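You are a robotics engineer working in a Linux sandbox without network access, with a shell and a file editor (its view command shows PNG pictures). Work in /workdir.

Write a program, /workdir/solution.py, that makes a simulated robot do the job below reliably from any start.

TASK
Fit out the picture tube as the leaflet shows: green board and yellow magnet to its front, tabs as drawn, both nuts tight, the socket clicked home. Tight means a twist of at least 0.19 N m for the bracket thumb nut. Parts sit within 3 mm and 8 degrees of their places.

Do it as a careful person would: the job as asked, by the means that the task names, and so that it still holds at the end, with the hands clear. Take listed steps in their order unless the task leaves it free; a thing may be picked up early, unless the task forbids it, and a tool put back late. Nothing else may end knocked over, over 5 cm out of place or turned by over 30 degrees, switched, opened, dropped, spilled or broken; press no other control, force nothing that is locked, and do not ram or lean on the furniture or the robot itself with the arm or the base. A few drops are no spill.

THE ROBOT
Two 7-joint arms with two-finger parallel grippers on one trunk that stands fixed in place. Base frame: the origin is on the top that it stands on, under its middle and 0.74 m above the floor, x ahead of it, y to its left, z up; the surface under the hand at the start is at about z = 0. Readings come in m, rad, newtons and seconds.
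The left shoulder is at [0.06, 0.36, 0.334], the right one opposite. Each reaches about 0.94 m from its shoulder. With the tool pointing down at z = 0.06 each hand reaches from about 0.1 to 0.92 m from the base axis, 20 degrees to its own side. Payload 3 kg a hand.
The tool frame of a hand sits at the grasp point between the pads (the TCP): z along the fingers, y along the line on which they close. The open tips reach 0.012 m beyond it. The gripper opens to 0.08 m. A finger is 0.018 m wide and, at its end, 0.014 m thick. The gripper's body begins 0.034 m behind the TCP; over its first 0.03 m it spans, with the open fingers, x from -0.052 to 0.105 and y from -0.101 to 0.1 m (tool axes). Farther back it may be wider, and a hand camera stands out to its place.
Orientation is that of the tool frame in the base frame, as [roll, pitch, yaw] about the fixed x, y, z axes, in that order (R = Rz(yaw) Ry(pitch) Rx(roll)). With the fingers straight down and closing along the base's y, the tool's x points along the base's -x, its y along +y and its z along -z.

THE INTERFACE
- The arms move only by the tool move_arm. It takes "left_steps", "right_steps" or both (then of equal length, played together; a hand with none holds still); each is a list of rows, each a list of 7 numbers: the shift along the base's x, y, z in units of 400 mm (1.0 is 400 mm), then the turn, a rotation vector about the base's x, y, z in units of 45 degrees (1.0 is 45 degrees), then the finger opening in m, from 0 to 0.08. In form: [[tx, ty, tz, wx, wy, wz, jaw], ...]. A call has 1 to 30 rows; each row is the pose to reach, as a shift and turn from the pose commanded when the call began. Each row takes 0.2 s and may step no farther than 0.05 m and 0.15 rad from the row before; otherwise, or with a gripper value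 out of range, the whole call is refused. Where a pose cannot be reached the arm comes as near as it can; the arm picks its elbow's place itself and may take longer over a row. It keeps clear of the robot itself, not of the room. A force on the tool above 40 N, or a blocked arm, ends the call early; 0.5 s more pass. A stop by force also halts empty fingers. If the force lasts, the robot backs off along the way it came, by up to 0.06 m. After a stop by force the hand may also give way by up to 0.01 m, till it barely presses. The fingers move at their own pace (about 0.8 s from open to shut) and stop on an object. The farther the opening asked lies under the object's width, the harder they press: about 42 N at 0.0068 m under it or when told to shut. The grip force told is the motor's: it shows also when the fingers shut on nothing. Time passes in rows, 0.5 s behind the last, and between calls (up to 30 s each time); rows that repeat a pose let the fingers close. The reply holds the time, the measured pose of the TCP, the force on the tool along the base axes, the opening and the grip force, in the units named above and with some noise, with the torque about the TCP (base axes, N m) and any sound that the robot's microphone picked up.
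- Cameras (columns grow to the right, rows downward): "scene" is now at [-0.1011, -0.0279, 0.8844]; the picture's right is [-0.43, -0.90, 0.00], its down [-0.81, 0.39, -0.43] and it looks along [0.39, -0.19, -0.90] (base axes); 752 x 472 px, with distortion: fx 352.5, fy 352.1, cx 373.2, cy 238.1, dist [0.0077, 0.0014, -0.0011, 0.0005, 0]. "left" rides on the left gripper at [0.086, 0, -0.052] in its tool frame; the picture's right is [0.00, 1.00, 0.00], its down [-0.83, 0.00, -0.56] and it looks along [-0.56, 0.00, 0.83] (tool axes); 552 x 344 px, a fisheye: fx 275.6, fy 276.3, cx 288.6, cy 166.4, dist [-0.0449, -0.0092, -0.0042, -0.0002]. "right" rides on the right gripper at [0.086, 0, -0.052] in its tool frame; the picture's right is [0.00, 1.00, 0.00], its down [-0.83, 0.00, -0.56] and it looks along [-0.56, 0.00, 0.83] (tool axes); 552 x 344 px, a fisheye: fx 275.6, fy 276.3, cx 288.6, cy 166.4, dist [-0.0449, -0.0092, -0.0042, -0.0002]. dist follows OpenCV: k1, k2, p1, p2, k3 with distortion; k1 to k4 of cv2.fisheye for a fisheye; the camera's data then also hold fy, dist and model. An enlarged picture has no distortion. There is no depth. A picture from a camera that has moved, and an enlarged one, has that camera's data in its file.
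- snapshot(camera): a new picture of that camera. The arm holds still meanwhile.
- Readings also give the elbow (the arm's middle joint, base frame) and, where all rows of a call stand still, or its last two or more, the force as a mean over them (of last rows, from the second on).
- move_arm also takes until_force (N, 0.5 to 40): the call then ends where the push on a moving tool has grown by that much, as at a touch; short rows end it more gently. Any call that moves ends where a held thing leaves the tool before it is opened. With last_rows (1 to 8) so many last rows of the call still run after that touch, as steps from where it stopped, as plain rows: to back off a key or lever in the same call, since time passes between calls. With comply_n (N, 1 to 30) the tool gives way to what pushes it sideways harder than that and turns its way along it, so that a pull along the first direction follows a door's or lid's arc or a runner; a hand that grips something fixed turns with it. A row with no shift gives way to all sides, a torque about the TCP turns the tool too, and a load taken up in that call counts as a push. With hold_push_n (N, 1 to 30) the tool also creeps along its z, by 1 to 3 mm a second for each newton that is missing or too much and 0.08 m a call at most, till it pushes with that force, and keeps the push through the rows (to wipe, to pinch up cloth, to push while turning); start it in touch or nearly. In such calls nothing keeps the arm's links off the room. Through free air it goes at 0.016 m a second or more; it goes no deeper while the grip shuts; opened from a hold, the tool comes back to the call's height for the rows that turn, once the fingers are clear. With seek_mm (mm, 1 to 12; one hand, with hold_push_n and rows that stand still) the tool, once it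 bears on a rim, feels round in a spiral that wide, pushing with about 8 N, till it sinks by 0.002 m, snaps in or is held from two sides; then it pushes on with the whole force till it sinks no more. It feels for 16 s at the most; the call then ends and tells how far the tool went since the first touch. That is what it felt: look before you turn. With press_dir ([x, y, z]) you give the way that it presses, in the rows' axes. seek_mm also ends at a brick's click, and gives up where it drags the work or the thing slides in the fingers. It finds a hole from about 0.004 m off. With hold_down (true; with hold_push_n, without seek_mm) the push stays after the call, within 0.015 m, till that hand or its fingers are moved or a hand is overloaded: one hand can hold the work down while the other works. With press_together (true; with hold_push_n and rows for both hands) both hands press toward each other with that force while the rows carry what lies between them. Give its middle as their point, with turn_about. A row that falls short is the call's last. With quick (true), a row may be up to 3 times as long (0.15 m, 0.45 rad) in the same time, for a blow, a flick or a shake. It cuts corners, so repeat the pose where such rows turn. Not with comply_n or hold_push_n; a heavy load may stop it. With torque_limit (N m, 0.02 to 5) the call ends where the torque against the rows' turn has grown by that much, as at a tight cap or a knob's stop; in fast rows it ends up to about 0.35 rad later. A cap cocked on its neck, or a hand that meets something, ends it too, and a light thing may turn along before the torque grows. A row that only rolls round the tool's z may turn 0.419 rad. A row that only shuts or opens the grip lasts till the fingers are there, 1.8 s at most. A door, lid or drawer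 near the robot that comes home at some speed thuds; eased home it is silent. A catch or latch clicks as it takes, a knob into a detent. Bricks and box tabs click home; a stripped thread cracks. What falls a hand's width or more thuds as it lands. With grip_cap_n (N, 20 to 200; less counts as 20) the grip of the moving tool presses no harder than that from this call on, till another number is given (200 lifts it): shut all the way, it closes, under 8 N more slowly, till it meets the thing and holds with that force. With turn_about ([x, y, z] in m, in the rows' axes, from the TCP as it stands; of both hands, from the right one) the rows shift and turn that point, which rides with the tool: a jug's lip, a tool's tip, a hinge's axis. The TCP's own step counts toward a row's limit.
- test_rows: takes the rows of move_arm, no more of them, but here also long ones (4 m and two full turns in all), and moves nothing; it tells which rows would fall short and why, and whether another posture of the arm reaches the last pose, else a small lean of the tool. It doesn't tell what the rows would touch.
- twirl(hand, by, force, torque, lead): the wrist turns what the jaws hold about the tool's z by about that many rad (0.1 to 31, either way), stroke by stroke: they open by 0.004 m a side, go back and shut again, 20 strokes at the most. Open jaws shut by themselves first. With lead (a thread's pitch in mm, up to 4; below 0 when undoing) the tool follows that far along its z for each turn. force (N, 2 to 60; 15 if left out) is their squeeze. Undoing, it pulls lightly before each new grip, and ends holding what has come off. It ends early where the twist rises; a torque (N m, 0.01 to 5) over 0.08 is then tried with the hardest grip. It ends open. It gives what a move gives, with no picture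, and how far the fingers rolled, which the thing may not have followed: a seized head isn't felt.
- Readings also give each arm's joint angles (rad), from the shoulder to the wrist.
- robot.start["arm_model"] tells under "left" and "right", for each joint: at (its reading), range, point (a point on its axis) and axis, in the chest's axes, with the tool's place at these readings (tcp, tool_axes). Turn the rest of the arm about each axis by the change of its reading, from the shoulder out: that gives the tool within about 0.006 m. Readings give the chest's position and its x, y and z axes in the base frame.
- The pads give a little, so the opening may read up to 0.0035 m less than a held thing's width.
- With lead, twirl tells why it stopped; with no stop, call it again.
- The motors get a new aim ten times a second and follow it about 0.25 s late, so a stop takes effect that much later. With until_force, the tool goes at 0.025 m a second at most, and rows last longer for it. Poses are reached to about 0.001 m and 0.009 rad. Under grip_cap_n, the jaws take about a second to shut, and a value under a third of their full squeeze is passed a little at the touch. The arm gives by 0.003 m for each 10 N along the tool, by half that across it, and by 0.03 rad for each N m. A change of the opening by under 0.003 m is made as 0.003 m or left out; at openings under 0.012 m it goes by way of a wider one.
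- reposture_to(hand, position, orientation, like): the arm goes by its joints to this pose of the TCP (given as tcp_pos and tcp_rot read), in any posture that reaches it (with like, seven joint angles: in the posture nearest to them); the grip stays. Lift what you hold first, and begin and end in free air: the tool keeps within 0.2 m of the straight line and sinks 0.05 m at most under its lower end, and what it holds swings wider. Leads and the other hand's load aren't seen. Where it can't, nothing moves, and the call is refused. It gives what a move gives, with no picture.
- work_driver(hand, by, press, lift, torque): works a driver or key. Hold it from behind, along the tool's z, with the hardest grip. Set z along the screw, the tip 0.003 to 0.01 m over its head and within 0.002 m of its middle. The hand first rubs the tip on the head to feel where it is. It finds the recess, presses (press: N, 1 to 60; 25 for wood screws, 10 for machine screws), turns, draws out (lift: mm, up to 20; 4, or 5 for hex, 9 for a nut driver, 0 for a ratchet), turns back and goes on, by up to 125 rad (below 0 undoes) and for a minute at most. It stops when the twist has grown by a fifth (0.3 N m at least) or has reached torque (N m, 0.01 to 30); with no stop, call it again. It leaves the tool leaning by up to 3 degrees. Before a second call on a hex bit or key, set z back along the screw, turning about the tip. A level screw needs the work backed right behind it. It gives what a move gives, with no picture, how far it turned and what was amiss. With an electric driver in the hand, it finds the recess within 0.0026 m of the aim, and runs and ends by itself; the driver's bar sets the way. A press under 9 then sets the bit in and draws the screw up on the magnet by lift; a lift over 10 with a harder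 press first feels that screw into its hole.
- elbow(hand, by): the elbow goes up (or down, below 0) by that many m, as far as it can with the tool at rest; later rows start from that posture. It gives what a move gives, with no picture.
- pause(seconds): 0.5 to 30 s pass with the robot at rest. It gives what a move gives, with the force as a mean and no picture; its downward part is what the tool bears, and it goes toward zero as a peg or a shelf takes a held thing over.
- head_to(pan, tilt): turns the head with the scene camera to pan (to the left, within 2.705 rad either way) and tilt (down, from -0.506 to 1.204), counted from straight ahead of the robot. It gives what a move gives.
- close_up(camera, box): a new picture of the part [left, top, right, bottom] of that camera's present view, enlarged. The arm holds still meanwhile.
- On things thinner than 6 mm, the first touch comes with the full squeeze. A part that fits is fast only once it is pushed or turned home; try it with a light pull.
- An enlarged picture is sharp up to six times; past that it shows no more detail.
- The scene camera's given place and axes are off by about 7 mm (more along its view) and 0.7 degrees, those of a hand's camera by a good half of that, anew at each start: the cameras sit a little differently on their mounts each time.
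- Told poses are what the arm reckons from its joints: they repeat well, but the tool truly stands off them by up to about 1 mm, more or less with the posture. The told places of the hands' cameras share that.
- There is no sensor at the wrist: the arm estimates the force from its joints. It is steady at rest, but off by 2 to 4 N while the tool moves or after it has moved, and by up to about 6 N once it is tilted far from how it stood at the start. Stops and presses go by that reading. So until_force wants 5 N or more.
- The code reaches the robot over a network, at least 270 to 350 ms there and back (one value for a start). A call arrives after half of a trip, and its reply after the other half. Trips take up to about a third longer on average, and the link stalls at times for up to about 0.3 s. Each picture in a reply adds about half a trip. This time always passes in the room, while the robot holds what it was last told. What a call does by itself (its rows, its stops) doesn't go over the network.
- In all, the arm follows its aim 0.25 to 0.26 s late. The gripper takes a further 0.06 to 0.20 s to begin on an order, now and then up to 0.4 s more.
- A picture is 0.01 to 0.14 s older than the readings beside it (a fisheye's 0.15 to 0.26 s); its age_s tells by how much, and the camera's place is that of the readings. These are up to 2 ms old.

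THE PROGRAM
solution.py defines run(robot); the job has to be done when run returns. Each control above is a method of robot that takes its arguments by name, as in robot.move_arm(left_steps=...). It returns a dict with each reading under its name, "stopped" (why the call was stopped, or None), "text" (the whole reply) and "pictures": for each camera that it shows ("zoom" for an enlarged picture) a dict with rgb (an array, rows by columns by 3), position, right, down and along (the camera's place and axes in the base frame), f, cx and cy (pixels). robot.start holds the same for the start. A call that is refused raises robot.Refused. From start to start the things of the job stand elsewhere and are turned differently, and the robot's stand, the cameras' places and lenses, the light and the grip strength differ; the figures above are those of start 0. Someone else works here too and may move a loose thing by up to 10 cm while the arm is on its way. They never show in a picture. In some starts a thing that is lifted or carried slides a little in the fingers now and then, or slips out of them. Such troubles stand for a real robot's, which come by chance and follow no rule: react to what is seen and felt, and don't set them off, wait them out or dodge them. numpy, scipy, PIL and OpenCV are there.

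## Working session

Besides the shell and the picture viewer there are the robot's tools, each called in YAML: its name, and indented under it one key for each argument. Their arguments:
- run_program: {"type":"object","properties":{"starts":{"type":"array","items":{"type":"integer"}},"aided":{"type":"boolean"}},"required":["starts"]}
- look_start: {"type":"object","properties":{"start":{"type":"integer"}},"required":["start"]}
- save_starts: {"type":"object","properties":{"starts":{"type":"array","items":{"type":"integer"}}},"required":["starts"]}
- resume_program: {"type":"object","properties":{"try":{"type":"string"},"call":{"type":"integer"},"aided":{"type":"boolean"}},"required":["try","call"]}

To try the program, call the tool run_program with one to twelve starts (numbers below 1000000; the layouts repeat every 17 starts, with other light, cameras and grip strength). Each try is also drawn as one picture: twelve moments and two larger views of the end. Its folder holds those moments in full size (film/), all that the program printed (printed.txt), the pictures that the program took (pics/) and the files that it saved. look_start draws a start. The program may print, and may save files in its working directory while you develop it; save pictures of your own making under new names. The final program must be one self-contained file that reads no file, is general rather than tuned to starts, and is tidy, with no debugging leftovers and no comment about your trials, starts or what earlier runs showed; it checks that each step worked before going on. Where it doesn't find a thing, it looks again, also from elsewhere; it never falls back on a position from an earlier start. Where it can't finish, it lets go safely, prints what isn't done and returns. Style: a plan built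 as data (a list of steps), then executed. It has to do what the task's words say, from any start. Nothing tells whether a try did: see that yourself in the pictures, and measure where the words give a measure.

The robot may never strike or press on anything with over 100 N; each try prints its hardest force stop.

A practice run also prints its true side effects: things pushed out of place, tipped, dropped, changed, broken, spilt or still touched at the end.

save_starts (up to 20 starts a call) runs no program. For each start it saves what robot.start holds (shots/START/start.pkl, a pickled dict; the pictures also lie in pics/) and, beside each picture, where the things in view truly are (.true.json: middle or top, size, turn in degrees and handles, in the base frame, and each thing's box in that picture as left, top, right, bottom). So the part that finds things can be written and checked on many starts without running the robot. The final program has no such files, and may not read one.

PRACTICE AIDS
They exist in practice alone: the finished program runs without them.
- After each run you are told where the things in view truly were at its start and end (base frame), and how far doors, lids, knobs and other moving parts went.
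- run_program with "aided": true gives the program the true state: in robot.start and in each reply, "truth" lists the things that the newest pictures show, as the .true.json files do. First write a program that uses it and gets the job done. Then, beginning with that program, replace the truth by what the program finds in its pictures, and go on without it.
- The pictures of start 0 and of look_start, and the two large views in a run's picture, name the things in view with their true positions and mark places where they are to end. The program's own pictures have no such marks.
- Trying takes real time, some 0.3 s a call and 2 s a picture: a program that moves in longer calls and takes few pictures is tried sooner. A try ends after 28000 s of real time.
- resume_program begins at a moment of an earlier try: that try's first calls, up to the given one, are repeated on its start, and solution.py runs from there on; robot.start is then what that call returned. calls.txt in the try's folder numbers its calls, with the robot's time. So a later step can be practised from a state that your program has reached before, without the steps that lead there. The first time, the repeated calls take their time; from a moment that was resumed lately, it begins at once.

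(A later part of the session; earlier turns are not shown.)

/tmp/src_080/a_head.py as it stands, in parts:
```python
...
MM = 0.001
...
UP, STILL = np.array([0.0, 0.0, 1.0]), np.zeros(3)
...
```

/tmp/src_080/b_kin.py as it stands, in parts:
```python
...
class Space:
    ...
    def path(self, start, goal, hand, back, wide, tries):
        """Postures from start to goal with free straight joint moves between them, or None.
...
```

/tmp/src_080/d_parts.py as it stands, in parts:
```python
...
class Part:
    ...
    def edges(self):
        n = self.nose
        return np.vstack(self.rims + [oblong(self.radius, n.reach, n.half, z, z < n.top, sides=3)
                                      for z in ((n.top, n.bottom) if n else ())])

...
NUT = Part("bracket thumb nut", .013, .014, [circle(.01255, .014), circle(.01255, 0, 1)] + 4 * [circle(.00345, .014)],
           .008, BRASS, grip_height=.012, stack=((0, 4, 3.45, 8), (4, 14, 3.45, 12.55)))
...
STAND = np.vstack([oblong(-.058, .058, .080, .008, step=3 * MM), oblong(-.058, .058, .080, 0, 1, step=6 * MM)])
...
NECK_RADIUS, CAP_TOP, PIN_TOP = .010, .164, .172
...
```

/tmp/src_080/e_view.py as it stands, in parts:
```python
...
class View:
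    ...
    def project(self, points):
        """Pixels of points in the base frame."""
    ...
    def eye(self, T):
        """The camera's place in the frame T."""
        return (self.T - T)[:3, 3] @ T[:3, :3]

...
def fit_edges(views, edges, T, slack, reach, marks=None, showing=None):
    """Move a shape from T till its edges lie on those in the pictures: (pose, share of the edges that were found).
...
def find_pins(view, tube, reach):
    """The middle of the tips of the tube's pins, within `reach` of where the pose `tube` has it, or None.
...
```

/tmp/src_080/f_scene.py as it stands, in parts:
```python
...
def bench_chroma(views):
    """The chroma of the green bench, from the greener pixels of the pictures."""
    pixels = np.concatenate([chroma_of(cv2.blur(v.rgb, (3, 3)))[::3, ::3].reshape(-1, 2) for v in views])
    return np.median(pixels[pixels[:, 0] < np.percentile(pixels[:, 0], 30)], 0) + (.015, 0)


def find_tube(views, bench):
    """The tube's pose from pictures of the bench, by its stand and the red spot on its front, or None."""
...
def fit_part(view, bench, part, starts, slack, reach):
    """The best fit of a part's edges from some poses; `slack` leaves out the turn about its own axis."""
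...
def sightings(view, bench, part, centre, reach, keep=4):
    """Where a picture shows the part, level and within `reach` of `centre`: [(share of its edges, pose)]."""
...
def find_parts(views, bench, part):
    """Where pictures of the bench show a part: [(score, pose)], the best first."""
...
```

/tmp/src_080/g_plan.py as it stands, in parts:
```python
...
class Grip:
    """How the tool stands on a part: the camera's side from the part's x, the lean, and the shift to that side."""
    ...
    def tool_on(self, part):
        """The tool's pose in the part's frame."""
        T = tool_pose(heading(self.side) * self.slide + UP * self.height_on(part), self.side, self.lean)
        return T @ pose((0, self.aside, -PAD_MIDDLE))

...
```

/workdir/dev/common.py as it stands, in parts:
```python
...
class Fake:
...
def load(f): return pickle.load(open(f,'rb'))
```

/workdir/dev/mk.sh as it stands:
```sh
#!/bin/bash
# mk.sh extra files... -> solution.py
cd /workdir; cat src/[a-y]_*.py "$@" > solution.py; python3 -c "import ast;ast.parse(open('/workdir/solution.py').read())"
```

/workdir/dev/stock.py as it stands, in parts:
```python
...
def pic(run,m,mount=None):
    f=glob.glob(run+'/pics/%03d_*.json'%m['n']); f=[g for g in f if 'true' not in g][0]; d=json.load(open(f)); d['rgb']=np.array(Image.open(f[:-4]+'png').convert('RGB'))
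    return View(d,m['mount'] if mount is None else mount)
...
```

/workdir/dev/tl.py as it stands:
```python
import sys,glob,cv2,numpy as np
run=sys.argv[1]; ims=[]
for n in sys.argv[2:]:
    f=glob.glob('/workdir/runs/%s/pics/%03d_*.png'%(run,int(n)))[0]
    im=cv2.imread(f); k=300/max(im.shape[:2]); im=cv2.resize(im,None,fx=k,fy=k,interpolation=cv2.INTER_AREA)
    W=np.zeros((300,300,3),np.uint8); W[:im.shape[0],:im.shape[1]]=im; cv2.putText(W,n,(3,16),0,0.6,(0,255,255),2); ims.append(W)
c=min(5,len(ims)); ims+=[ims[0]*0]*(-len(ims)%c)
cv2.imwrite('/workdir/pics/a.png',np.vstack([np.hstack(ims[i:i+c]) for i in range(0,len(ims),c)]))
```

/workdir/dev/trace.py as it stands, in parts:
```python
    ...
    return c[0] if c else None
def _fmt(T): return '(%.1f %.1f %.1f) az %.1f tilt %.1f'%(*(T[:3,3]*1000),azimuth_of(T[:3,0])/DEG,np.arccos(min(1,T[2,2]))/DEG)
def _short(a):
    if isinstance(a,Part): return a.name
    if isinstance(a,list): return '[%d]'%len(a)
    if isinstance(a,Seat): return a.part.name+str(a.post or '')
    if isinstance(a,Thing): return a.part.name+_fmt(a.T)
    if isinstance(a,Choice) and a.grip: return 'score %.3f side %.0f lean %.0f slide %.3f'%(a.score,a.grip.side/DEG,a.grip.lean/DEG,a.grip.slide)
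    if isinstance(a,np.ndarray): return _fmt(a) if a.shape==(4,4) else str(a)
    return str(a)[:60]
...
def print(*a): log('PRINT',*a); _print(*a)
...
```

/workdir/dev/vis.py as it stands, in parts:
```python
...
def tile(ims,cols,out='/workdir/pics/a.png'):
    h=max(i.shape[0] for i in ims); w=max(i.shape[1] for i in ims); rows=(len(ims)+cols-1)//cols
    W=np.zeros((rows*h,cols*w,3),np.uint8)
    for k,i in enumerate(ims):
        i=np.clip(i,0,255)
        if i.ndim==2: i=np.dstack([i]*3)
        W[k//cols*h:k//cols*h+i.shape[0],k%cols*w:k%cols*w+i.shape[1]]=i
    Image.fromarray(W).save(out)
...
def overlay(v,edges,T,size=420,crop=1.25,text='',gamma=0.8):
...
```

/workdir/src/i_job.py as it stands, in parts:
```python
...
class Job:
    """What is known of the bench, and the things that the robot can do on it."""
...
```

View /workdir/runs/080_start3007/film.png

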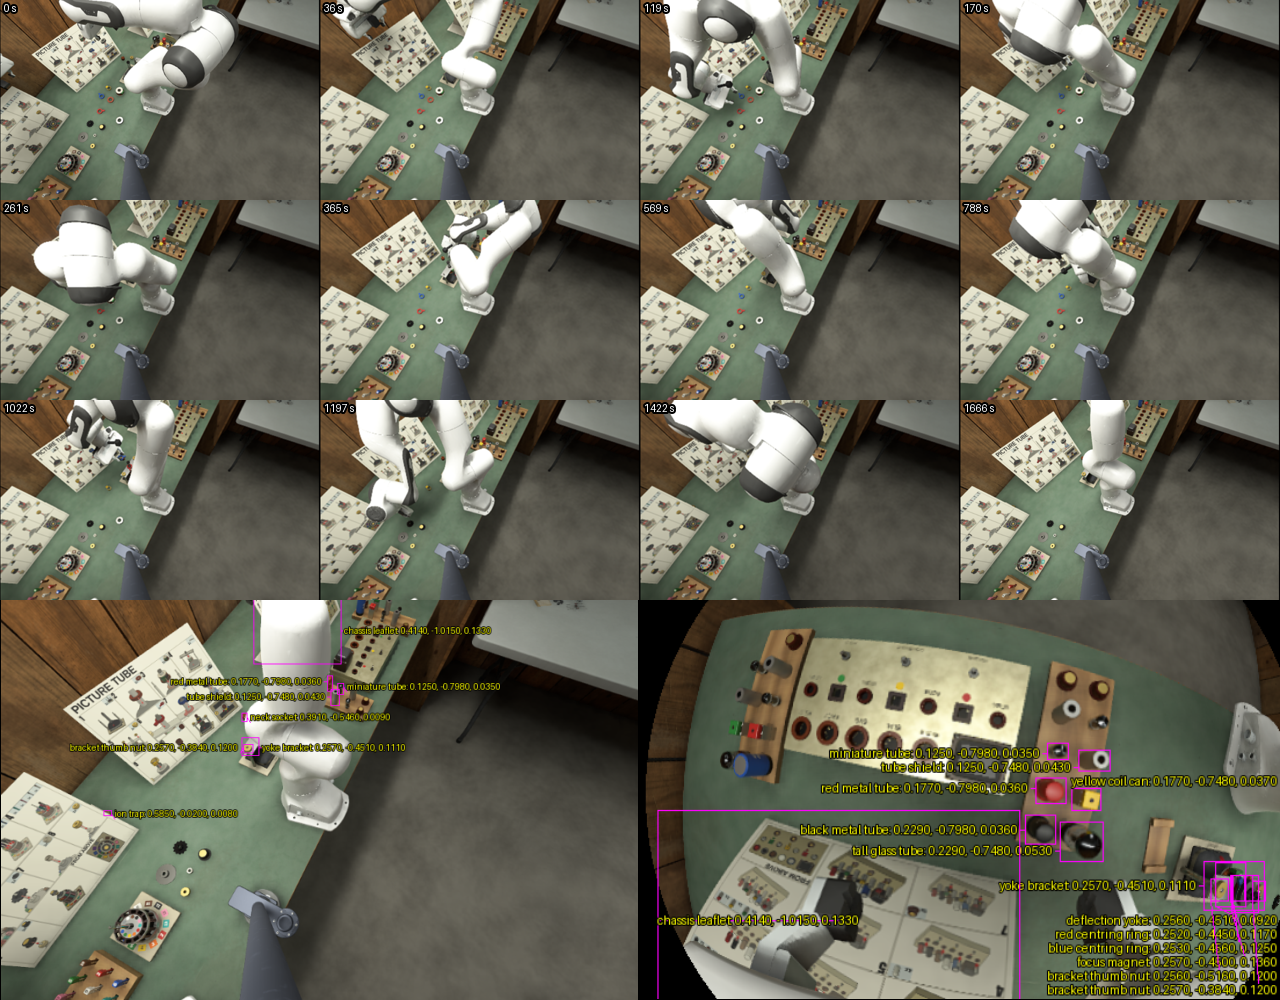

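```bash
cd /workdir; python3 - <<'E'
import glob,re
for f in sorted(glob.glob('runs/0[4-7]*/log.txt')):
    L=open(f).read().split('\n')
    if 'SABOTAGE' in ''.join(L) or '065' in f or f[5:8] in('066','067','068','069','070'): continue
    for i,l in enumerate(L):
        if l.startswith('PRINT') and ("isn't in the hand" in l or 'left the tool' in l):
            calls=[x for x in L[max(0,i-25):i] if re.match(r'   #\d+ (move|repo)',x)][-3:]
            print(f[5:-8],l[14:40],' | '.join(re.sub(r'   #\d+ (....).* t=(\d+).*p=\[(.*?)\] w=(\S+).*',lambda g:'%s t%s %s w%s'%(g[1],g[2],[round(float(v),2) for v in g[3].split(',')],g[4][:5]),c) for c in calls))
E
```

```text
042_start7 bracket thumb nut: the bra move t282 [0.2, -0.55, 0.04] w0.041 | move t285 [0.2, -0.55, 0.02] w0.041 | move t287 [0.2, -0.55, 0.02] w0.000
042_start9 bracket thumb nut: stopped move t303 [0.2, -0.55, 0.08] w0.024 | repo t306 [0.3, -0.57, 0.08] w0.000 | repo t307 [0.2, -0.55, 0.08] w0.000
048_start1 rubber cushion ring: the r move t132 [0.1, -0.02, 0.02] w0.035 | move t133 [0.1, -0.02, 0.02] w0.043 | move t134 [0.1, -0.02, 0.02] w0.035
048_start1 rubber cushion ring: the r move t246 [0.1, -0.02, 0.02] w0.036 | move t248 [0.1, -0.02, 0.02] w0.044 | move t249 [0.1, -0.02, 0.02] w0.035
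048_start13 yoke bracket: stopped (rig repo t231 [-0.18, -0.74, 0.28] w0.037 | repo t234 [0.16, -0.56, 0.22] w0.000 | repo t237 [-0.18, -0.74, 0.28] w0.000
048_start6 deflection yoke: the defle move t193 [0.12, -0.24, 0.03] w0.058 | move t195 [0.12, -0.24, 0.03] w0.045 | move t196 [0.12, -0.24, 0.09] w0.016
048_start9 red centring ring: the red move t798 [0.37, -0.24, 0.03] w0.050 | move t801 [0.37, -0.24, 0.02] w0.050 | move t802 [0.37, -0.24, 0.02] w0.000
062_start39 left bracket thumb nut: th move t329 [0.2, -0.48, 0.02] w0.041 | move t330 [0.2, -0.48, 0.02] w0.025 | move t332 [0.2, -0.48, 0.08] w0.000
062_start40 red centring ring: stopped repo t867 [0.45, -0.43, 0.19] w0.031 | repo t869 [0.46, -0.36, 0.19] w0.000 | repo t870 [0.45, -0.43, 0.19] w0.000
062_start41 blue centring ring: the bl move t1024 [0.35, -0.04, 0.04] w0.049 | move t1026 [0.35, -0.04, 0.02] w0.049 | move t1028 [0.35, -0.04, 0.02] w0.000
062_start43 rubber cushion ring: the r move t152 [0.12, -0.04, 0.02] w0.040 | move t154 [0.12, -0.04, 0.02] w0.048 | move t156 [0.12, -0.04, 0.02] w0.038
062_start47 rubber cushion ring: the r move t123 [0.02, -0.18, 0.02] w0.058 | move t125 [0.02, -0.18, 0.02] w0.039 | move t126 [0.02, -0.18, 0.08] w0.039
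062_start47 rubber cushion ring: the r move t259 [0.03, -0.18, 0.02] w0.040 | move t260 [0.03, -0.18, 0.02] w0.048 | move t262 [0.03, -0.18, 0.02] w0.038
064_start1001 blue centring ring: the bl move t758 [0.36, -0.22, 0.02] w0.050 | move t760 [0.36, -0.22, 0.02] w0.032 | move t761 [0.36, -0.22, 0.08] w0.000
064_start36 rubber cushion ring: stopp move t161 [0.46, -0.18, 0.08] w0.040 | repo t163 [0.46, -0.2, 0.12] w0.040 | repo t164 [0.46, -0.18, 0.07] w0.040
064_start36 deflection yoke: stopped ( repo t313 [0.42, -0.25, 0.11] w0.045 | repo t316 [0.4, -0.23, 0.1] w0.000 | repo t317 [0.42, -0.25, 0.11] w0.000
064_start36 ion trap: the ion trap isn move t1239 [0.32, -0.24, 0.02] w0.044 | move t1240 [0.32, -0.24, 0.02] w0.027 | move t1242 [0.32, -0.24, 0.08] w0.000
064_start47 rubber cushion ring: the r move t165 [0.02, -0.18, 0.02] w0.040 | move t167 [0.02, -0.18, 0.02] w0.048 | move t168 [0.02, -0.18, 0.02] w0.038
064_start47 focus magnet: the focus ma move t977 [0.32, -0.24, 0.02] w0.060 | move t979 [0.32, -0.24, 0.02] w0.042 | move t980 [0.32, -0.24, 0.08] w0.030
072_start1014 eck socket isn't in the ha move t466 [0.47, -0.46, 0.04] w0.041 | move t469 [0.47, -0.46, 0.02] w0.041 | move t471 [0.47, -0.46, 0.02] w0.029
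072_start1014 oke bracket isn't in the h move t758 [0.33, -0.53, 0.01] w0.054 | move t761 [0.33, -0.53, 0.01] w0.037 | move t762 [0.33, -0.53, 0.07] w0.020
074_start50 oke bracket isn't in the h move t458 [0.32, -0.45, 0.02] w0.054 | move t460 [0.32, -0.45, 0.02] w0.036 | move t461 [0.32, -0.45, 0.06] w0.000
```

```bash
cd /workdir; cat src/c_arm.py
```

```text
# ---------------------------------------------------------------- driving the arm

SPRING = np.array([.1, .1, .3]) * MM                        # how far the upright hand is bent aside by each newton
EASY, DOUBTFUL = 0.12, 0.04                                 # scores of moves with all the room needed, and hardly any
OVER_BENCH = .10                                            # a part is carried no farther back than this


def steps_of(rows):
    """Rows of (shift, turn, opening), in the robot's units."""
    return [[*map(float, np.r_[np.array(shift) / 0.4, np.array(turn) / (np.pi / 4), jaw])] for shift, turn, jaw in rows]


class Arm:
    """The right arm: its last readings, straight moves, and free moves by its joints."""

    def __init__(self, robot):
        self.robot = robot
        self.kin = Kinematics(robot.start, "right")
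        self.space = Space(self.kin)
        self.jaw, self.load = 0.08, None
        self.note(robot.start)

    def note(self, reply):
        self.T = pose(reply["right_tcp_pos"], Rotation.from_euler("xyz", reply["right_tcp_rot"]).as_rotvec())
        self.joints = np.array(reply["right_joint angles"])
        self.width, self.squeeze = reply["right_width"], reply["right_gripper_force"]
        self.force = np.array(reply.get("right_mean force", reply["right_contact_force"]))
        self.stopped = reply["stopped"]
        return reply

    def play(self, rows, **options):
        """Run rows of (shift, turn, opening), given from the present pose."""
        self.jaw = rows[-1][2]
        return self.note(self.robot.move_arm(right_steps=steps_of(rows), **options))

    def allows(self, T, jaw):
        """Whether the robot lets the hand come to the pose T; it is asked only where that is close to its body."""
        if self.space.hand_gaps(T[None], hand_points(jaw))[1][0] > SELF_GAP + .008:
            return True
        rows = [((T - self.T)[:3, 3], turn_between(self.T, T), jaw)]
        return "no clear posture" not in self.robot.test_rows(right_steps=steps_of(rows))["text"]

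    def glide(self, goal, step=0.03, **options):
        """Move the tool in a straight line to the pose `goal`."""
        shift, turn = goal[:3, 3] - self.T[:3, 3], turn_between(self.T, goal)
        n = int(np.clip(np.ceil(max(np.linalg.norm(shift) / step, np.linalg.norm(turn) / 0.12)), 1, 30))
        return self.play([(shift * t, turn * t, self.jaw) for t in np.arange(1, n + 1) / n], **options)

    def lower(self, goal, step=.003, **options):
        """Move the tool straight down to the pose `goal`, making good any offset sideways in the first row."""
        shift, turn = goal[:3, 3] - self.T[:3, 3], turn_between(self.T, goal)
        n = int(np.clip(np.ceil(abs(shift[2]) / step), 1, 30))
        return self.play([(shift * (1, 1, t), turn, self.jaw) for t in np.arange(1, n + 1) / n], **options)

    def nudge(self, shift, **options):
        return self.glide(shifted(self.T, shift), **options)

    def set_jaw(self, opening, **options):
        return self.play([(STILL, STILL, opening)] * 2, **options)

    def yield_for(self, opening):
        """Set the fingers, and tell the shift that would undo the change in the push from the side."""
        before = self.force
        self.play([(STILL, STILL, opening)] * 3)
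        return (self.force - before) * SPRING * (1, 1, 0)

    def shut(self, openings):
        """Shut the fingers on a part, to the first of `openings` at which they come to a steady hold."""
        for k, opening in enumerate(openings):
            if k:
                self.set_jaw(self.width + .008)
            self.play([(STILL, STILL, opening)] * (4 if opening else 2))
            if not self.stopped and self.squeeze > 2.5:
                return

    def hop(self, joints, splits=4):
        """One move by the joints. Where it is refused, as close to the body, it is made in halves or by rows."""
        T = self.kin.tool(joints)
        try:
            self.note(self.robot.reposture_to(hand="right", position=T[:3, 3].tolist(), like=joints.tolist(),
                                              orientation=Rotation.from_matrix(T[:3, :3]).as_euler("xyz").tolist()))
        except self.robot.Refused:
            if abs(self.joints - joints).max() < 0.25:
                self.glide(T, step=.015)
                if self.stopped or np.allclose(self.T, T, atol=.02):
                    return
            if not splits or abs(self.joints - joints).max() < 0.25:
                raise
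            self.hop((self.joints + joints) / 2, splits - 1)
            if not self.stopped:
                self.hop(joints, splits - 1)

    def hops(self, a, b):
        """Cut a straight joint move into hops on which the tool keeps near a straight line."""
        way = self.kin.frames(np.linspace(a, b, 9))[:, 7, :3, 3]
        bow = np.linalg.norm(way - np.linspace(way[0], way[-1], 9), axis=1).max()
        if bow < 0.08 and min(way[0, 2], way[-1, 2]) - way[:, 2].min() < 0.02 and abs(b - a)[:6].max() < 1.7:
            return [b]
        return self.hops(a, (a + b) / 2) + self.hops((a + b) / 2, b)

    def travel(self, goal):
        """Go to the posture `goal` through free air; after a touch, go back and give that way up."""
        hand, back = hand_points(max(self.jaw, self.width), self.load), -1 if self.load is None else OVER_BENCH
        demands = [(back, .035, 250), (back, .018, 300), (back, .008, 700), (-1, .008, 900)]
        for _ in range(5):
            path = next(filter(None, (self.space.path(self.joints, goal, hand, *demand) for demand in demands)), None)
            if path is None:
                break
            try:
                for q in [q for a, b in zip(path, path[1:]) for q in self.hops(a, b)]:
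                    before = self.joints
                    self.hop(q)
                    if self.stopped:
                        why = self.stopped
                        self.hop(before)
                        raise Bumped(why)
                    if abs(self.joints - q).max() > 0.3:
                        break
                else:
                    return
            except self.robot.Refused:
                continue
        raise NoWay("no free way for the arm")

    def ratings(self, poses, hand, least=0.0):
        """For each of `poses`, its postures and two scores for each; nothing if the hand alone scores under `least`.

        The first score is the least room left to the joints' ends and the robot, the second that to the things around.
        """
        room, own, _ = self.space.hand_gaps(np.array(poses), hand)
        own = np.interp(own.min() - SELF_GAP, (-.06, -.004, .002, .022), (-0.62, 0, 0.025, 0.25))     # doubtful near 0
        limit, layers = min(0.2, (room.min() - .001) * 25, own), []
        for T in poses:
            q = self.kin.postures(T) if limit > least else []
            if not len(q):
                return []
            room, own = self.space.arm_gaps(q)
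            inner = np.minimum((own - SELF_GAP) * 11, self.kin.margin(q))
            layers.append((q, inner, np.minimum((room - .006) * 7, limit)))
        return layers

    def course(self, poses, hand, near=None, keep=3):
        """The easiest postures at the first of `poses` from which the others follow smoothly: [(score, joints)].

        On the way the arm shifts its elbow for the sake of its joints and the robot, but not for the things around.
        """
        layers = self.ratings(poses, hand)
        if not layers:
            return []
        q, inner, outer = layers[-1]
        for before, own, room in layers[-2::-1]:
            close, next_one = abs(before[:, None] - q).max(-1) < 0.5, joint_distance(before[:, None], q).argmin(1)
            inner = np.minimum(own, np.where(close, inner, -1).max(1))
            q, outer = before, np.minimum(room, outer[next_one])
        score = np.minimum(inner, outer)
        q, score = q[score > 0], score[score > 0]
        score = score + 0.1 * self.kin.margin(q)
        if near is not None:
            score = np.minimum(score, (EASY + score) / 2) - 0.02 * joint_distance(q, near)
        found = []
        for k in np.argsort(-score):
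            if len(found) < keep and all(joint_distance(q[k], other) > 1 for _, other in found):
                found.append((score[k], q[k]))
        return found

    def reach(self, poses, onward=None):
        """Go to the first of `poses`, in a posture from which the others follow and that suits the pose `onward`."""
        hand = hand_points(max(self.jaw, self.width))
        nears = [] if onward is None else self.course([onward], hand)
        found = [(score + min(more, EASY), joints) for more, near in nears or [(0, self.joints)]
                 for score, joints in self.course(poses, hand, near)]
        for _, joints in sorted(found, key=lambda f: -f[0])[:4]:
            try:
                return self.travel(joints)
            except NoWay:
                continue
        raise NoWay("the arm can't get there")
```

```bash
cd /workdir; dev/mk.sh dev/log.py dev/trace.py; cat dev/mkres.py
```

```text
# mkres.py RUN:step[:last[:call]] ... -> dev/res.py (the state is chosen by the robot's time at the resumed call)
import sys,pickle,base64,zlib,os,glob,numpy as np
ALL={}
for arg in sys.argv[1:]:
    run,k,last,call=(arg.split(':')+['',''])[:4]; d='/workdir/runs/%s/'%run
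    S=pickle.load(open(d+'state_%s.pkl'%k,'rb')); S.pop('truth',None); call=int(call or S['call'])
    S['first'],S['last']=int(k),int(last or 99)
    t=[float(l.split()[1]) for l in open(d+'calls.txt') if l.split()[0]==str(call)][0]; ALL[t]=S; print(run,'call',call,'time',t)
open('/workdir/dev/res.py','w').write('''
import base64,zlib
_ALL=pickle.loads(zlib.decompress(base64.b64decode(%r))); _S={}
_P={p.name:p for p in (CUSHION,YOKE,BRACKET,NUT,RED,BLUE,MAGNET,TRAP,SOCKET)}
_new2=Job.__init__
def _res(J,robot):
    st=robot.start=dict(robot.start); st['arm_model']=_AM; st['pictures']={'right':robot.snapshot(camera='right')['pictures']['right']}; robot.n=0
    _S.update(_ALL[min(_ALL,key=lambda t:abs(t-st['time_s']))])
    _new2(J,robot); S=_S; J.tube=S['tube']; J.eye.mount=S['mount']; J.bench=S['bench']; J.fitted=SEATS[:S['fitted']]; J.arm.jaw=min(.08,J.arm.width); J.rounds=1
    J.things=[Thing(_P[k],T) for k,T in S['things']]; J.rest=([level((*c,REST_TOP),a) for c,a in S['rests']]+[None])[0]
    R=J.relief=Relief.__new__(Relief); R.heights=S['heights'].astype(float); R.field=None
    xs,ys,R.zs=(np.arange(a,b,R.STEP) for a,b in zip(R.LOW,R.HIGH)); R.floor=np.stack(np.meshgrid(xs,ys,[0],indexing='ij'),-1)[:,:,0]
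    R.centre,R.radius,R.top=(R.LOW+R.HIGH)[:2]/2,1,R.CEILING+.02; R.filled=R.heights>0; J.clutter=R
Job.__init__=_res
_AM=%r
_att=attempt
def attempt(job,name,*a):
    k=[i for i,s in enumerate(PLAN) if s[0]==name and tuple(s[1:])==a]
    return True if k and not _S['first']<=k[0]<=_S['last'] else _att(job,name,*a)
'''%(base64.b64encode(zlib.compress(pickle.dumps(ALL))).decode(),pickle.load(open('/workdir/shots/1/start.pkl','rb'))['arm_model']))
```

run_program:
  starts: [3004,3007]
  aided: true

```text
start 3004: the program ran to its end; ended at 1092 s after 525 calls; force stops 0; side effects: none; picture: runs/081_start3004/film.png
truly, at the start (base frame, m): rubber cushion ring middle [0.402, -0.352, 0.004], turned 114.0 degrees; deflection yoke middle [0.132, -0.493, 0.016], turned 146.0 degrees; yoke bracket middle [0.275, -0.472, 0.017], turned 3.0 degrees; red centring ring middle [0.4, -0.195, 0.004], turned 91.0 degrees; blue centring ring middle [0.05, -0.19, 0.004], turned -170.0 degrees; focus magnet middle [0.276, -0.097, 0.007], turned -62.0 degrees; ion trap middle [0.295, -0.177, 0.005], turned 54.0 degrees; bracket thumb nut middle [0.221, -0.571, 0.007], turned -97.0 degrees; bracket thumb nut middle [0.415, -0.474, 0.007], turned 105.0 degrees; neck socket middle [0.302, -0.573, 0.009], turned -59.0 degrees; tube shield middle [0.073, -0.698, 0.043], turned -90.0 degrees; miniature tube middle [0.125, -0.698, 0.035], turned -90.0 degrees; tube shield middle [0.125, -0.648, 0.043], turned -90.0 degrees; fluted knob middle [0.021, -0.698, 0.025], turned -90.0 degrees; red metal tube middle [0.177, -0.698, 0.036], turned -90.0 degrees; miniature tube middle [0.073, -0.648, 0.035], turned -90.0 degrees
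truly, at the end (base frame, m): rubber cushion ring middle [0.257, -0.35, 0.072], turned 8.0 degrees; deflection yoke middle [0.256, -0.35, 0.092], turned -92.0 degrees; yoke bracket middle [0.257, -0.349, 0.111], turned 91.0 degrees; red centring ring middle [0.252, -0.345, 0.117], turned -136.0 degrees; blue centring ring middle [0.252, -0.355, 0.125], turned -41.0 degrees; focus magnet middle [0.257, -0.349, 0.136], turned -114.0 degrees; ion trap middle [0.251, -0.349, 0.148], turned -89.0 degrees; bracket thumb nut middle [0.256, -0.284, 0.12], turned -141.0 degrees; bracket thumb nut middle [0.258, -0.416, 0.12], turned -71.0 degrees; neck socket middle [0.257, -0.35, 0.173], turned -135.0 degrees; picture tube middle [0.257, -0.35, 0.086], turned -89.0 degrees; bracket rest middle [0.275, -0.472, 0.007], turned -87.0 degrees; brown channel strip middle [0.324, 0.4, 0.039], turned -90.0 degrees; turret leaflet middle [0.564, 0.28, 0.133], turned -90.0 degrees; green channel strip middle [0.324, 0.44, 0.039], turned -90.0 degrees; red channel strip middle [0.274, 0.4, 0.039], turned -90.0 degrees
fit the deflection yoke: the deflection yoke isn't in the hand
The picture tube is fitted out.

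start 3007: the program ran to its end; ended at 967 s after 451 calls; force stops 0; side effects: none; picture: runs/081_start3007/film.png
truly, at the start (base frame, m): rubber cushion ring middle [0.294, -0.23, 0.004], turned 54.0 degrees; deflection yoke middle [0.266, -0.306, 0.016], turned -91.0 degrees; yoke bracket middle [0.224, -0.584, 0.017], turned 7.0 degrees; red centring ring middle [0.306, -0.137, 0.004], turned -54.0 degrees; blue centring ring middle [0.366, -0.227, 0.004], turned 73.0 degrees; focus magnet middle [0.166, -0.137, 0.007], turned -115.0 degrees; ion trap middle [0.353, -0.296, 0.005], turned 81.0 degrees; bracket thumb nut middle [0.336, -0.581, 0.007], turned -172.0 degrees; bracket thumb nut middle [0.174, -0.661, 0.007], turned -92.0 degrees; neck socket middle [0.391, -0.546, 0.009], turned -86.0 degrees; turret leaflet middle [0.564, 0.18, 0.133], turned -90.0 degrees; picture tube middle [0.257, -0.45, 0.086], turned -90.0 degrees; picture tube leaflet middle [0.568, -0.399, 0.133], turned -103.0 degrees; bracket rest middle [0.224, -0.584, 0.007], turned -83.0 degrees; detent star middle [0.32, -0.04, 0.006], turned -90.0 degrees; retaining plate middle [0.31, 0.045, 0.007], turned -90.0 degrees
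truly, at the end (base frame, m): deflection yoke middle [0.256, -0.45, 0.092], turned -89.0 degrees; yoke bracket middle [0.257, -0.451, 0.111], turned 91.0 degrees; red centring ring middle [0.251, -0.445, 0.117], turned -137.0 degrees; blue centring ring middle [0.252, -0.455, 0.125], turned -41.0 degrees; focus magnet middle [0.256, -0.45, 0.136], turned 176.0 degrees; ion trap middle [0.251, -0.45, 0.148], turned -88.0 degrees; bracket thumb nut middle [0.258, -0.516, 0.12], turned -121.0 degrees; bracket thumb nut middle [0.255, -0.384, 0.12], turned -170.0 degrees; neck socket middle [0.256, -0.45, 0.173], turned -179.0 degrees; picture tube middle [0.256, -0.45, 0.086], turned -89.0 degrees; green channel strip middle [0.324, 0.34, 0.039], turned -90.0 degrees; bracket rest middle [0.224, -0.584, 0.007], turned -83.0 degrees; brown channel strip middle [0.324, 0.3, 0.039], turned -90.0 degrees; white channel strip middle [0.274, 0.34, 0.039], turned -90.0 degrees; red channel strip middle [0.274, 0.3, 0.039], turned -90.0 degrees; teal channel strip middle [0.224, 0.34, 0.039], turned -90.0 degrees
The picture tube is fitted out.
```

```bash
cd /workdir; python3 dev/tl.py 080_start3004 099 116 122 125 227 236 237 238 243 245 251 253 261 263 264 266 268 269 270 279
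```

```text
(no output)
```

View /workdir/pics/a.png

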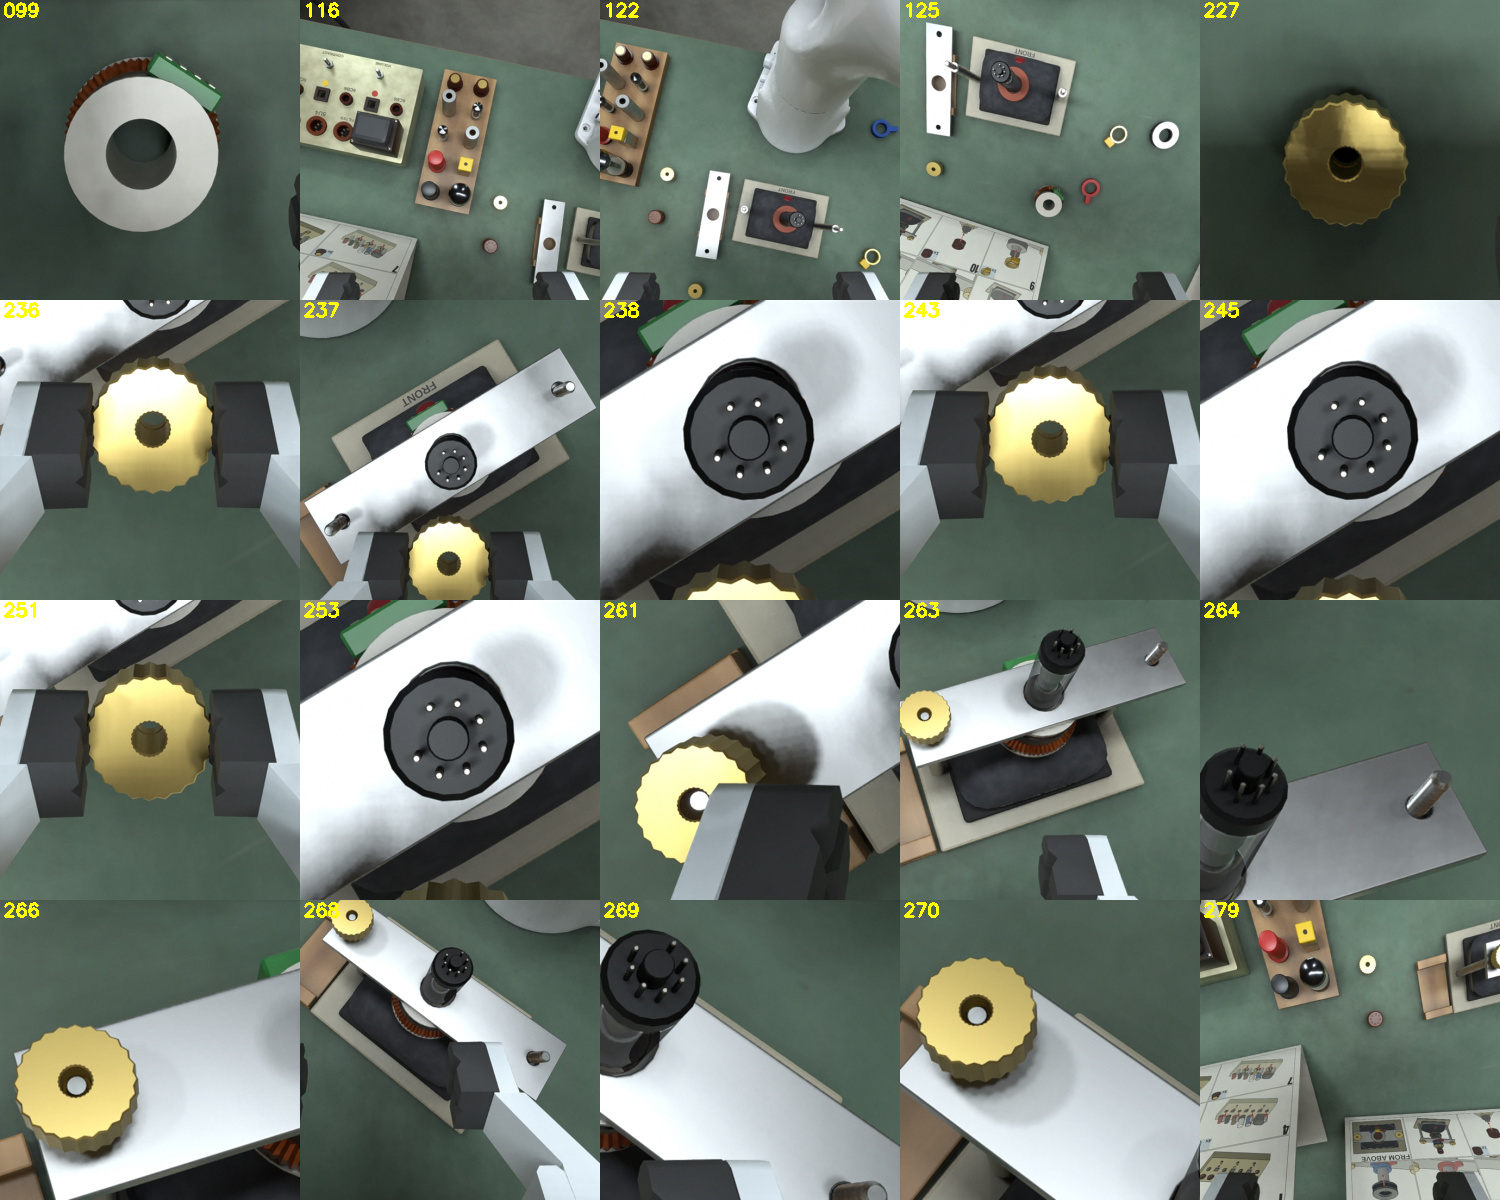

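```bash
cd /workdir; cat > /tmp/r1.py <<'E'
exec(open('/workdir/dev/stock.py').read())
run='/workdir/runs/080_start3004'
def V(n,mount=np.eye(4)): return pic(run,dict(n=n),mount)
def survey(ns):
    fs=sorted(glob.glob(run+'/pics/*.png')); fs=[os.path.basename(f) for f in fs]
    return [[int(f[:3]) for f in fs if k in f and ns[0]<=int(f[:3])<=ns[1]] for k in('zoom','right')]
tz,tw=survey((4,40)); tiles=[V(n) for n in tz]; bench=bench_chroma(tiles); tube=find_tube(tiles,bench)
views=[V(n) for n in (44,46,51)]
slack = (.01, .01, 0, 0, 0, .05) + 3 * (.004,) + 3 * (.006,)
T, _ = fit_edges(views, STAND, tube, slack, .008)
pins = [find_pins(view, T, .005) for view in views]
marks = [(UP * PIN_TOP, view.project(p)) for view, p in zip(views, pins)]
for view in views: view.T = view.told
T, share = fit_edges(views, STAND, T, slack, .008, marks); tube=T; mount=np.linalg.inv(views[0].told) @ views[0].T
print(share,tube[:3,3],mount[:3,3]*1000)
pickle.dump((bench,tube,mount),open('/tmp/c3004.pkl','wb'))
st=json.load(open(run+'/pics/000_right.json')); print({k:v for k,v in st.items() if k!='rgb'})
for ns in ((274,304),(350,381)):
    tz,tw=survey(ns); tiles=[V(n,mount) for n in tz]; print('tube',find_tube(tiles,bench)[:3,3])
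    print([(round(s,2),T[:3,3].round(3)) for s,T in find_parts(tiles,bench,NUT)[:6]])
E
OMP_NUM_THREADS=1 python3 /tmp/r1.py; grep -n "def beside" -A12 src/g_plan.py; grep -n "def lowest" -A8 src/g_plan.py;  grep -n "class Grip" -A42 src/g_plan.py | head -60
```

```text
0.5779241893046444 [ 0.257 -0.35  -0.   ] [ 1.904 -1.68  -8.439]
{'position': [-0.0174, -0.7801, 0.3905], 'right': [0.0013, 1.0, -0.0015], 'down': [0.8273, -0.0002, 0.5617], 'along': [0.5617, -0.002, -0.8273], 'f': 275.6, 'cx': 288.6, 'cy': 166.4, 'fy': 276.3, 'dist': [-0.0449, -0.0092, -0.0042, -0.0002], 'model': 'fisheye', 'age_s': 0.226}
tube [ 0.261 -0.367 -0.   ]
[(np.float64(1.07), array([ 0.222, -0.572,  0.   ])), (np.float64(0.77), array([0.226, 0.159, 0.   ])), (np.float64(0.71), array([ 0.258, -0.429,  0.   ])), (np.float64(0.7), array([ 0.054, -0.442,  0.   ])), (np.float64(0.6), array([ 0.06 , -0.665,  0.   ])), (np.float64(0.58), array([ 0.57 , -0.574,  0.   ]))]
tube [ 0.261 -0.367 -0.   ]
[(np.float64(0.82), array([0.226, 0.159, 0.   ])), (np.float64(0.74), array([ 0.261, -0.456,  0.   ])), (np.float64(0.73), array([0.506, 0.17 , 0.   ])), (np.float64(0.7), array([ 0.259, -0.322,  0.   ])), (np.float64(0.65), array([ 0.053, -0.441,  0.   ])), (np.float64(0.6), array([ 0.292, -0.174,  0.   ]))]
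83:def beside(part, goal, tool, tube):
84-    """The pose of a held part at which the camera sees both it and the tube's pins."""
85-    T = pose((*tube[:2, 3], CARRY)) @ pose(-goal[:3, 3]) @ goal
86-    toward = heading(azimuth_of((goal @ tool)[:3, 1 if part is BRACKET else 0]))
87-    room = .03 if part is BRACKET else .016
88-    return shifted(T, -toward * ((part.outline() @ goal[:3, :3].T @ toward).max() + room))
89-
90-
91-def alike(part, T):
92-    """The poses in which a part looks as it does at T."""
93-    n = part.symmetry or 18
94-    return [T @ level((0, 0, 0), k * 2 * np.pi / n) for k in range(n)]
95-
74:def lowest(seat, tool):
75-    """How low the hand can bring a part's underside before the gripper's body nears the tube's pins."""
76-    if seat.part in (BRACKET, NUT):
77-        return seat.height
78-    palm = apply(tool, np.array([0, 0, -PALM]))
79-    over = palm[2] + (np.hypot(*palm[:2]) - .006) * np.tan(np.arccos(-tool[2, 2]))
80-    return max(seat.height, PIN_TOP + .004 - over)
81-
82-
26:class Grip:
27-    """How the tool stands on a part: the camera's side from the part's x, the lean, and the shift to that side."""
28-    side: float
29-    lean: float
30-    slide: float = 0.0
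31-    floor: float = 0.0              # how high over the bench the part lies
32-    aside: float = 0.0              # a shift along the closing line: the fingers draw the part in as they shut
33-
34-    def opening(self, part):
35-        return 2 * (part.radius + abs(self.aside)) + (.010 if self.aside else .016)
36-
37-    def pad_drop(self):
38-        """How far the pads' lowest corner hangs under their middle."""
39-        return .009 * (np.cos(self.lean) + abs(np.sin(self.lean)))
40-
41-    def height_on(self, part):
42-        """Height of the pads' middle over the part's underside, with the whole hand clear of the bench."""
43-        body = (HAND_BODY - (0, 0, PAD_MIDDLE)) @ tool_pose((0, 0, 0), 0, self.lean)[2, :3]
44-        return max(part.grip_height, max(self.pad_drop() + .001, .002 - body.min()) - self.floor)
45-
46-    def tool_on(self, part):
47-        """The tool's pose in the part's frame."""
48-        T = tool_pose(heading(self.side) * self.slide + UP * self.height_on(part), self.side, self.lean)
49-        return T @ pose((0, self.aside, -PAD_MIDDLE))
50-
51-    def suits(self, part):
52-        """Whether the pads get enough of the part, and keep off its nose."""
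53-        overlap = part.height - self.height_on(part) + self.pad_drop()
54-        return (overlap > min(.0045, 0.7 * part.height) and abs(wrap(self.side, np.pi)) <= part.free
55-                and self.opening(part) <= .08)
56-
57-    def resembles(self, other):
58-        turns = abs(wrap(self.side - other.side)) + abs(self.lean - other.lean)
59-        return turns + 10 * abs(self.slide - other.slide) < 0.3
60-
61-    def plainness(self):
62-        """1 for the grip that is surest to hold a part, and less for awkward ones."""
63-        return 1 - 0.3 * abs(self.lean - 20 * DEG) - 12 * abs(self.aside) - 2 * abs(self.slide)
64-
65-
66-def at_height(T, z):
67-    return shifted(T, UP * (z - T[2, 3]))
68-
--
126:class Grips:
127-    """Finds grips in which the arm can both take a part and bring it to its place."""
128-
129-    def __init__(self, arm):
130-        self.arm = arm
131-        self.shunned = []           # poses at which the hand has met something
132-
133-    def score(self, tools, jaw):
134-        found = self.arm.course(tools, hand_points(jaw), keep=1)
135-        return found[0][0] if found else 0
136-
137-    def at_bench(self, tool, jaw):
138-        """How easily the hand comes down to the pose `tool`."""
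139-        if any(np.all(abs(tool - T) < (0.4, 0.4, 0.4, .02)) for T in self.shunned):
140-            return 0
141-        score = self.score(way_down(tool), jaw)
```

```bash
cd /workdir; cat > /tmp/r2.py <<'E'
exec(open('/workdir/dev/stock.py').read())
run='/workdir/runs/080_start3004'; bench,tube,mount=load('/tmp/c3004.pkl')
J=Job(Fake(0)); on=J.eye.on_tool
def V(n,mount=mount): return pic(run,dict(n=n),mount)
ims=[]
for n in (236,243,251):
    v=V(n); A=v.told@np.linalg.inv(on); lean=np.arccos(-A[2,2])
    best=None
    for g in [Grip(0,lean*np.sign(A[2,0]))]:
        tool=g.tool_on(NUT); T=A@np.linalg.inv(tool)
        firm, loose = (.002, .002, .001, .005, .005), (.002, .002, .004, .1, .1)
        print(n,'lean %.0f'%np.degrees(g.lean),'nominal',T[:3,3]*1000,'tilt %.1f'%np.degrees(np.arccos(min(1,T[2,2]))))
        for name,sl in(('firm',firm),('loose',loose),('zfree',(.002,.002,.006,.005,.005))):
            B,s=fit_part(v,bench,NUT,[T],sl,2*MM); print('   ',name,'%.2f'%s,(B-T)[:3,3]*1000,'tilt %.1f'%np.degrees(np.arccos(B[2,2])))
            if name!='zfree': ims.append(overlay(v,NUT.edges(),B,text=name+' %.2f'%s,size=400,gamma=1))
tile(ims[::2]+ims[1::2],3)
for n in (238,245,253):
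    v=V(n); print('pins',find_pins(v,tube,.008)*1000)
for n in (227,):
    v=V(n); print([(round(s,2),T[:3,3]*1000) for s,T in sightings(v,bench,NUT,np.array([.415,-.474,0]),.014)])
E
OMP_NUM_THREADS=1 python3 /tmp/r2.py
```

```text
236 lean 35 nominal [ 281.934 -365.352  179.616] tilt 0.2
    firm 0.58 [-1.59   0.871 -0.183] tilt 0.2
    loose 0.66 [ 1.071 -0.664 -5.488] tilt 4.4
    zfree 0.57 [ 0.38  -0.32  -5.633] tilt 0.2
243 lean 35 nominal [ 284.191 -365.589  179.096] tilt 0.3
    firm 0.56 [-1.546  0.894 -0.079] tilt 0.3
    loose 0.64 [ 0.856 -0.8   -5.128] tilt 4.0
    zfree 0.56 [ 0.436 -0.308 -5.547] tilt 0.3
251 lean 35 nominal [ 284.912 -364.779  179.521] tilt 0.2
    firm 0.55 [-1.323  0.729 -0.266] tilt 0.2
    loose 0.67 [ 0.654 -0.723 -6.128] tilt 0.9
    zfree 0.67 [ 0.657 -0.495 -6.223] tilt 0.2
pins [ 257.912 -350.297  172.   ]
pins [ 257.912 -350.047  172.   ]
pins [ 257.787 -349.922  172.   ]
[(np.float64(0.76), array([ 414.559, -475.31 ,   -0.172])), (np.float64(0.25), array([ 423.375, -471.899,   -0.108])), (np.float64(0.21), array([ 423.499, -478.734,   -0.134]))]
```

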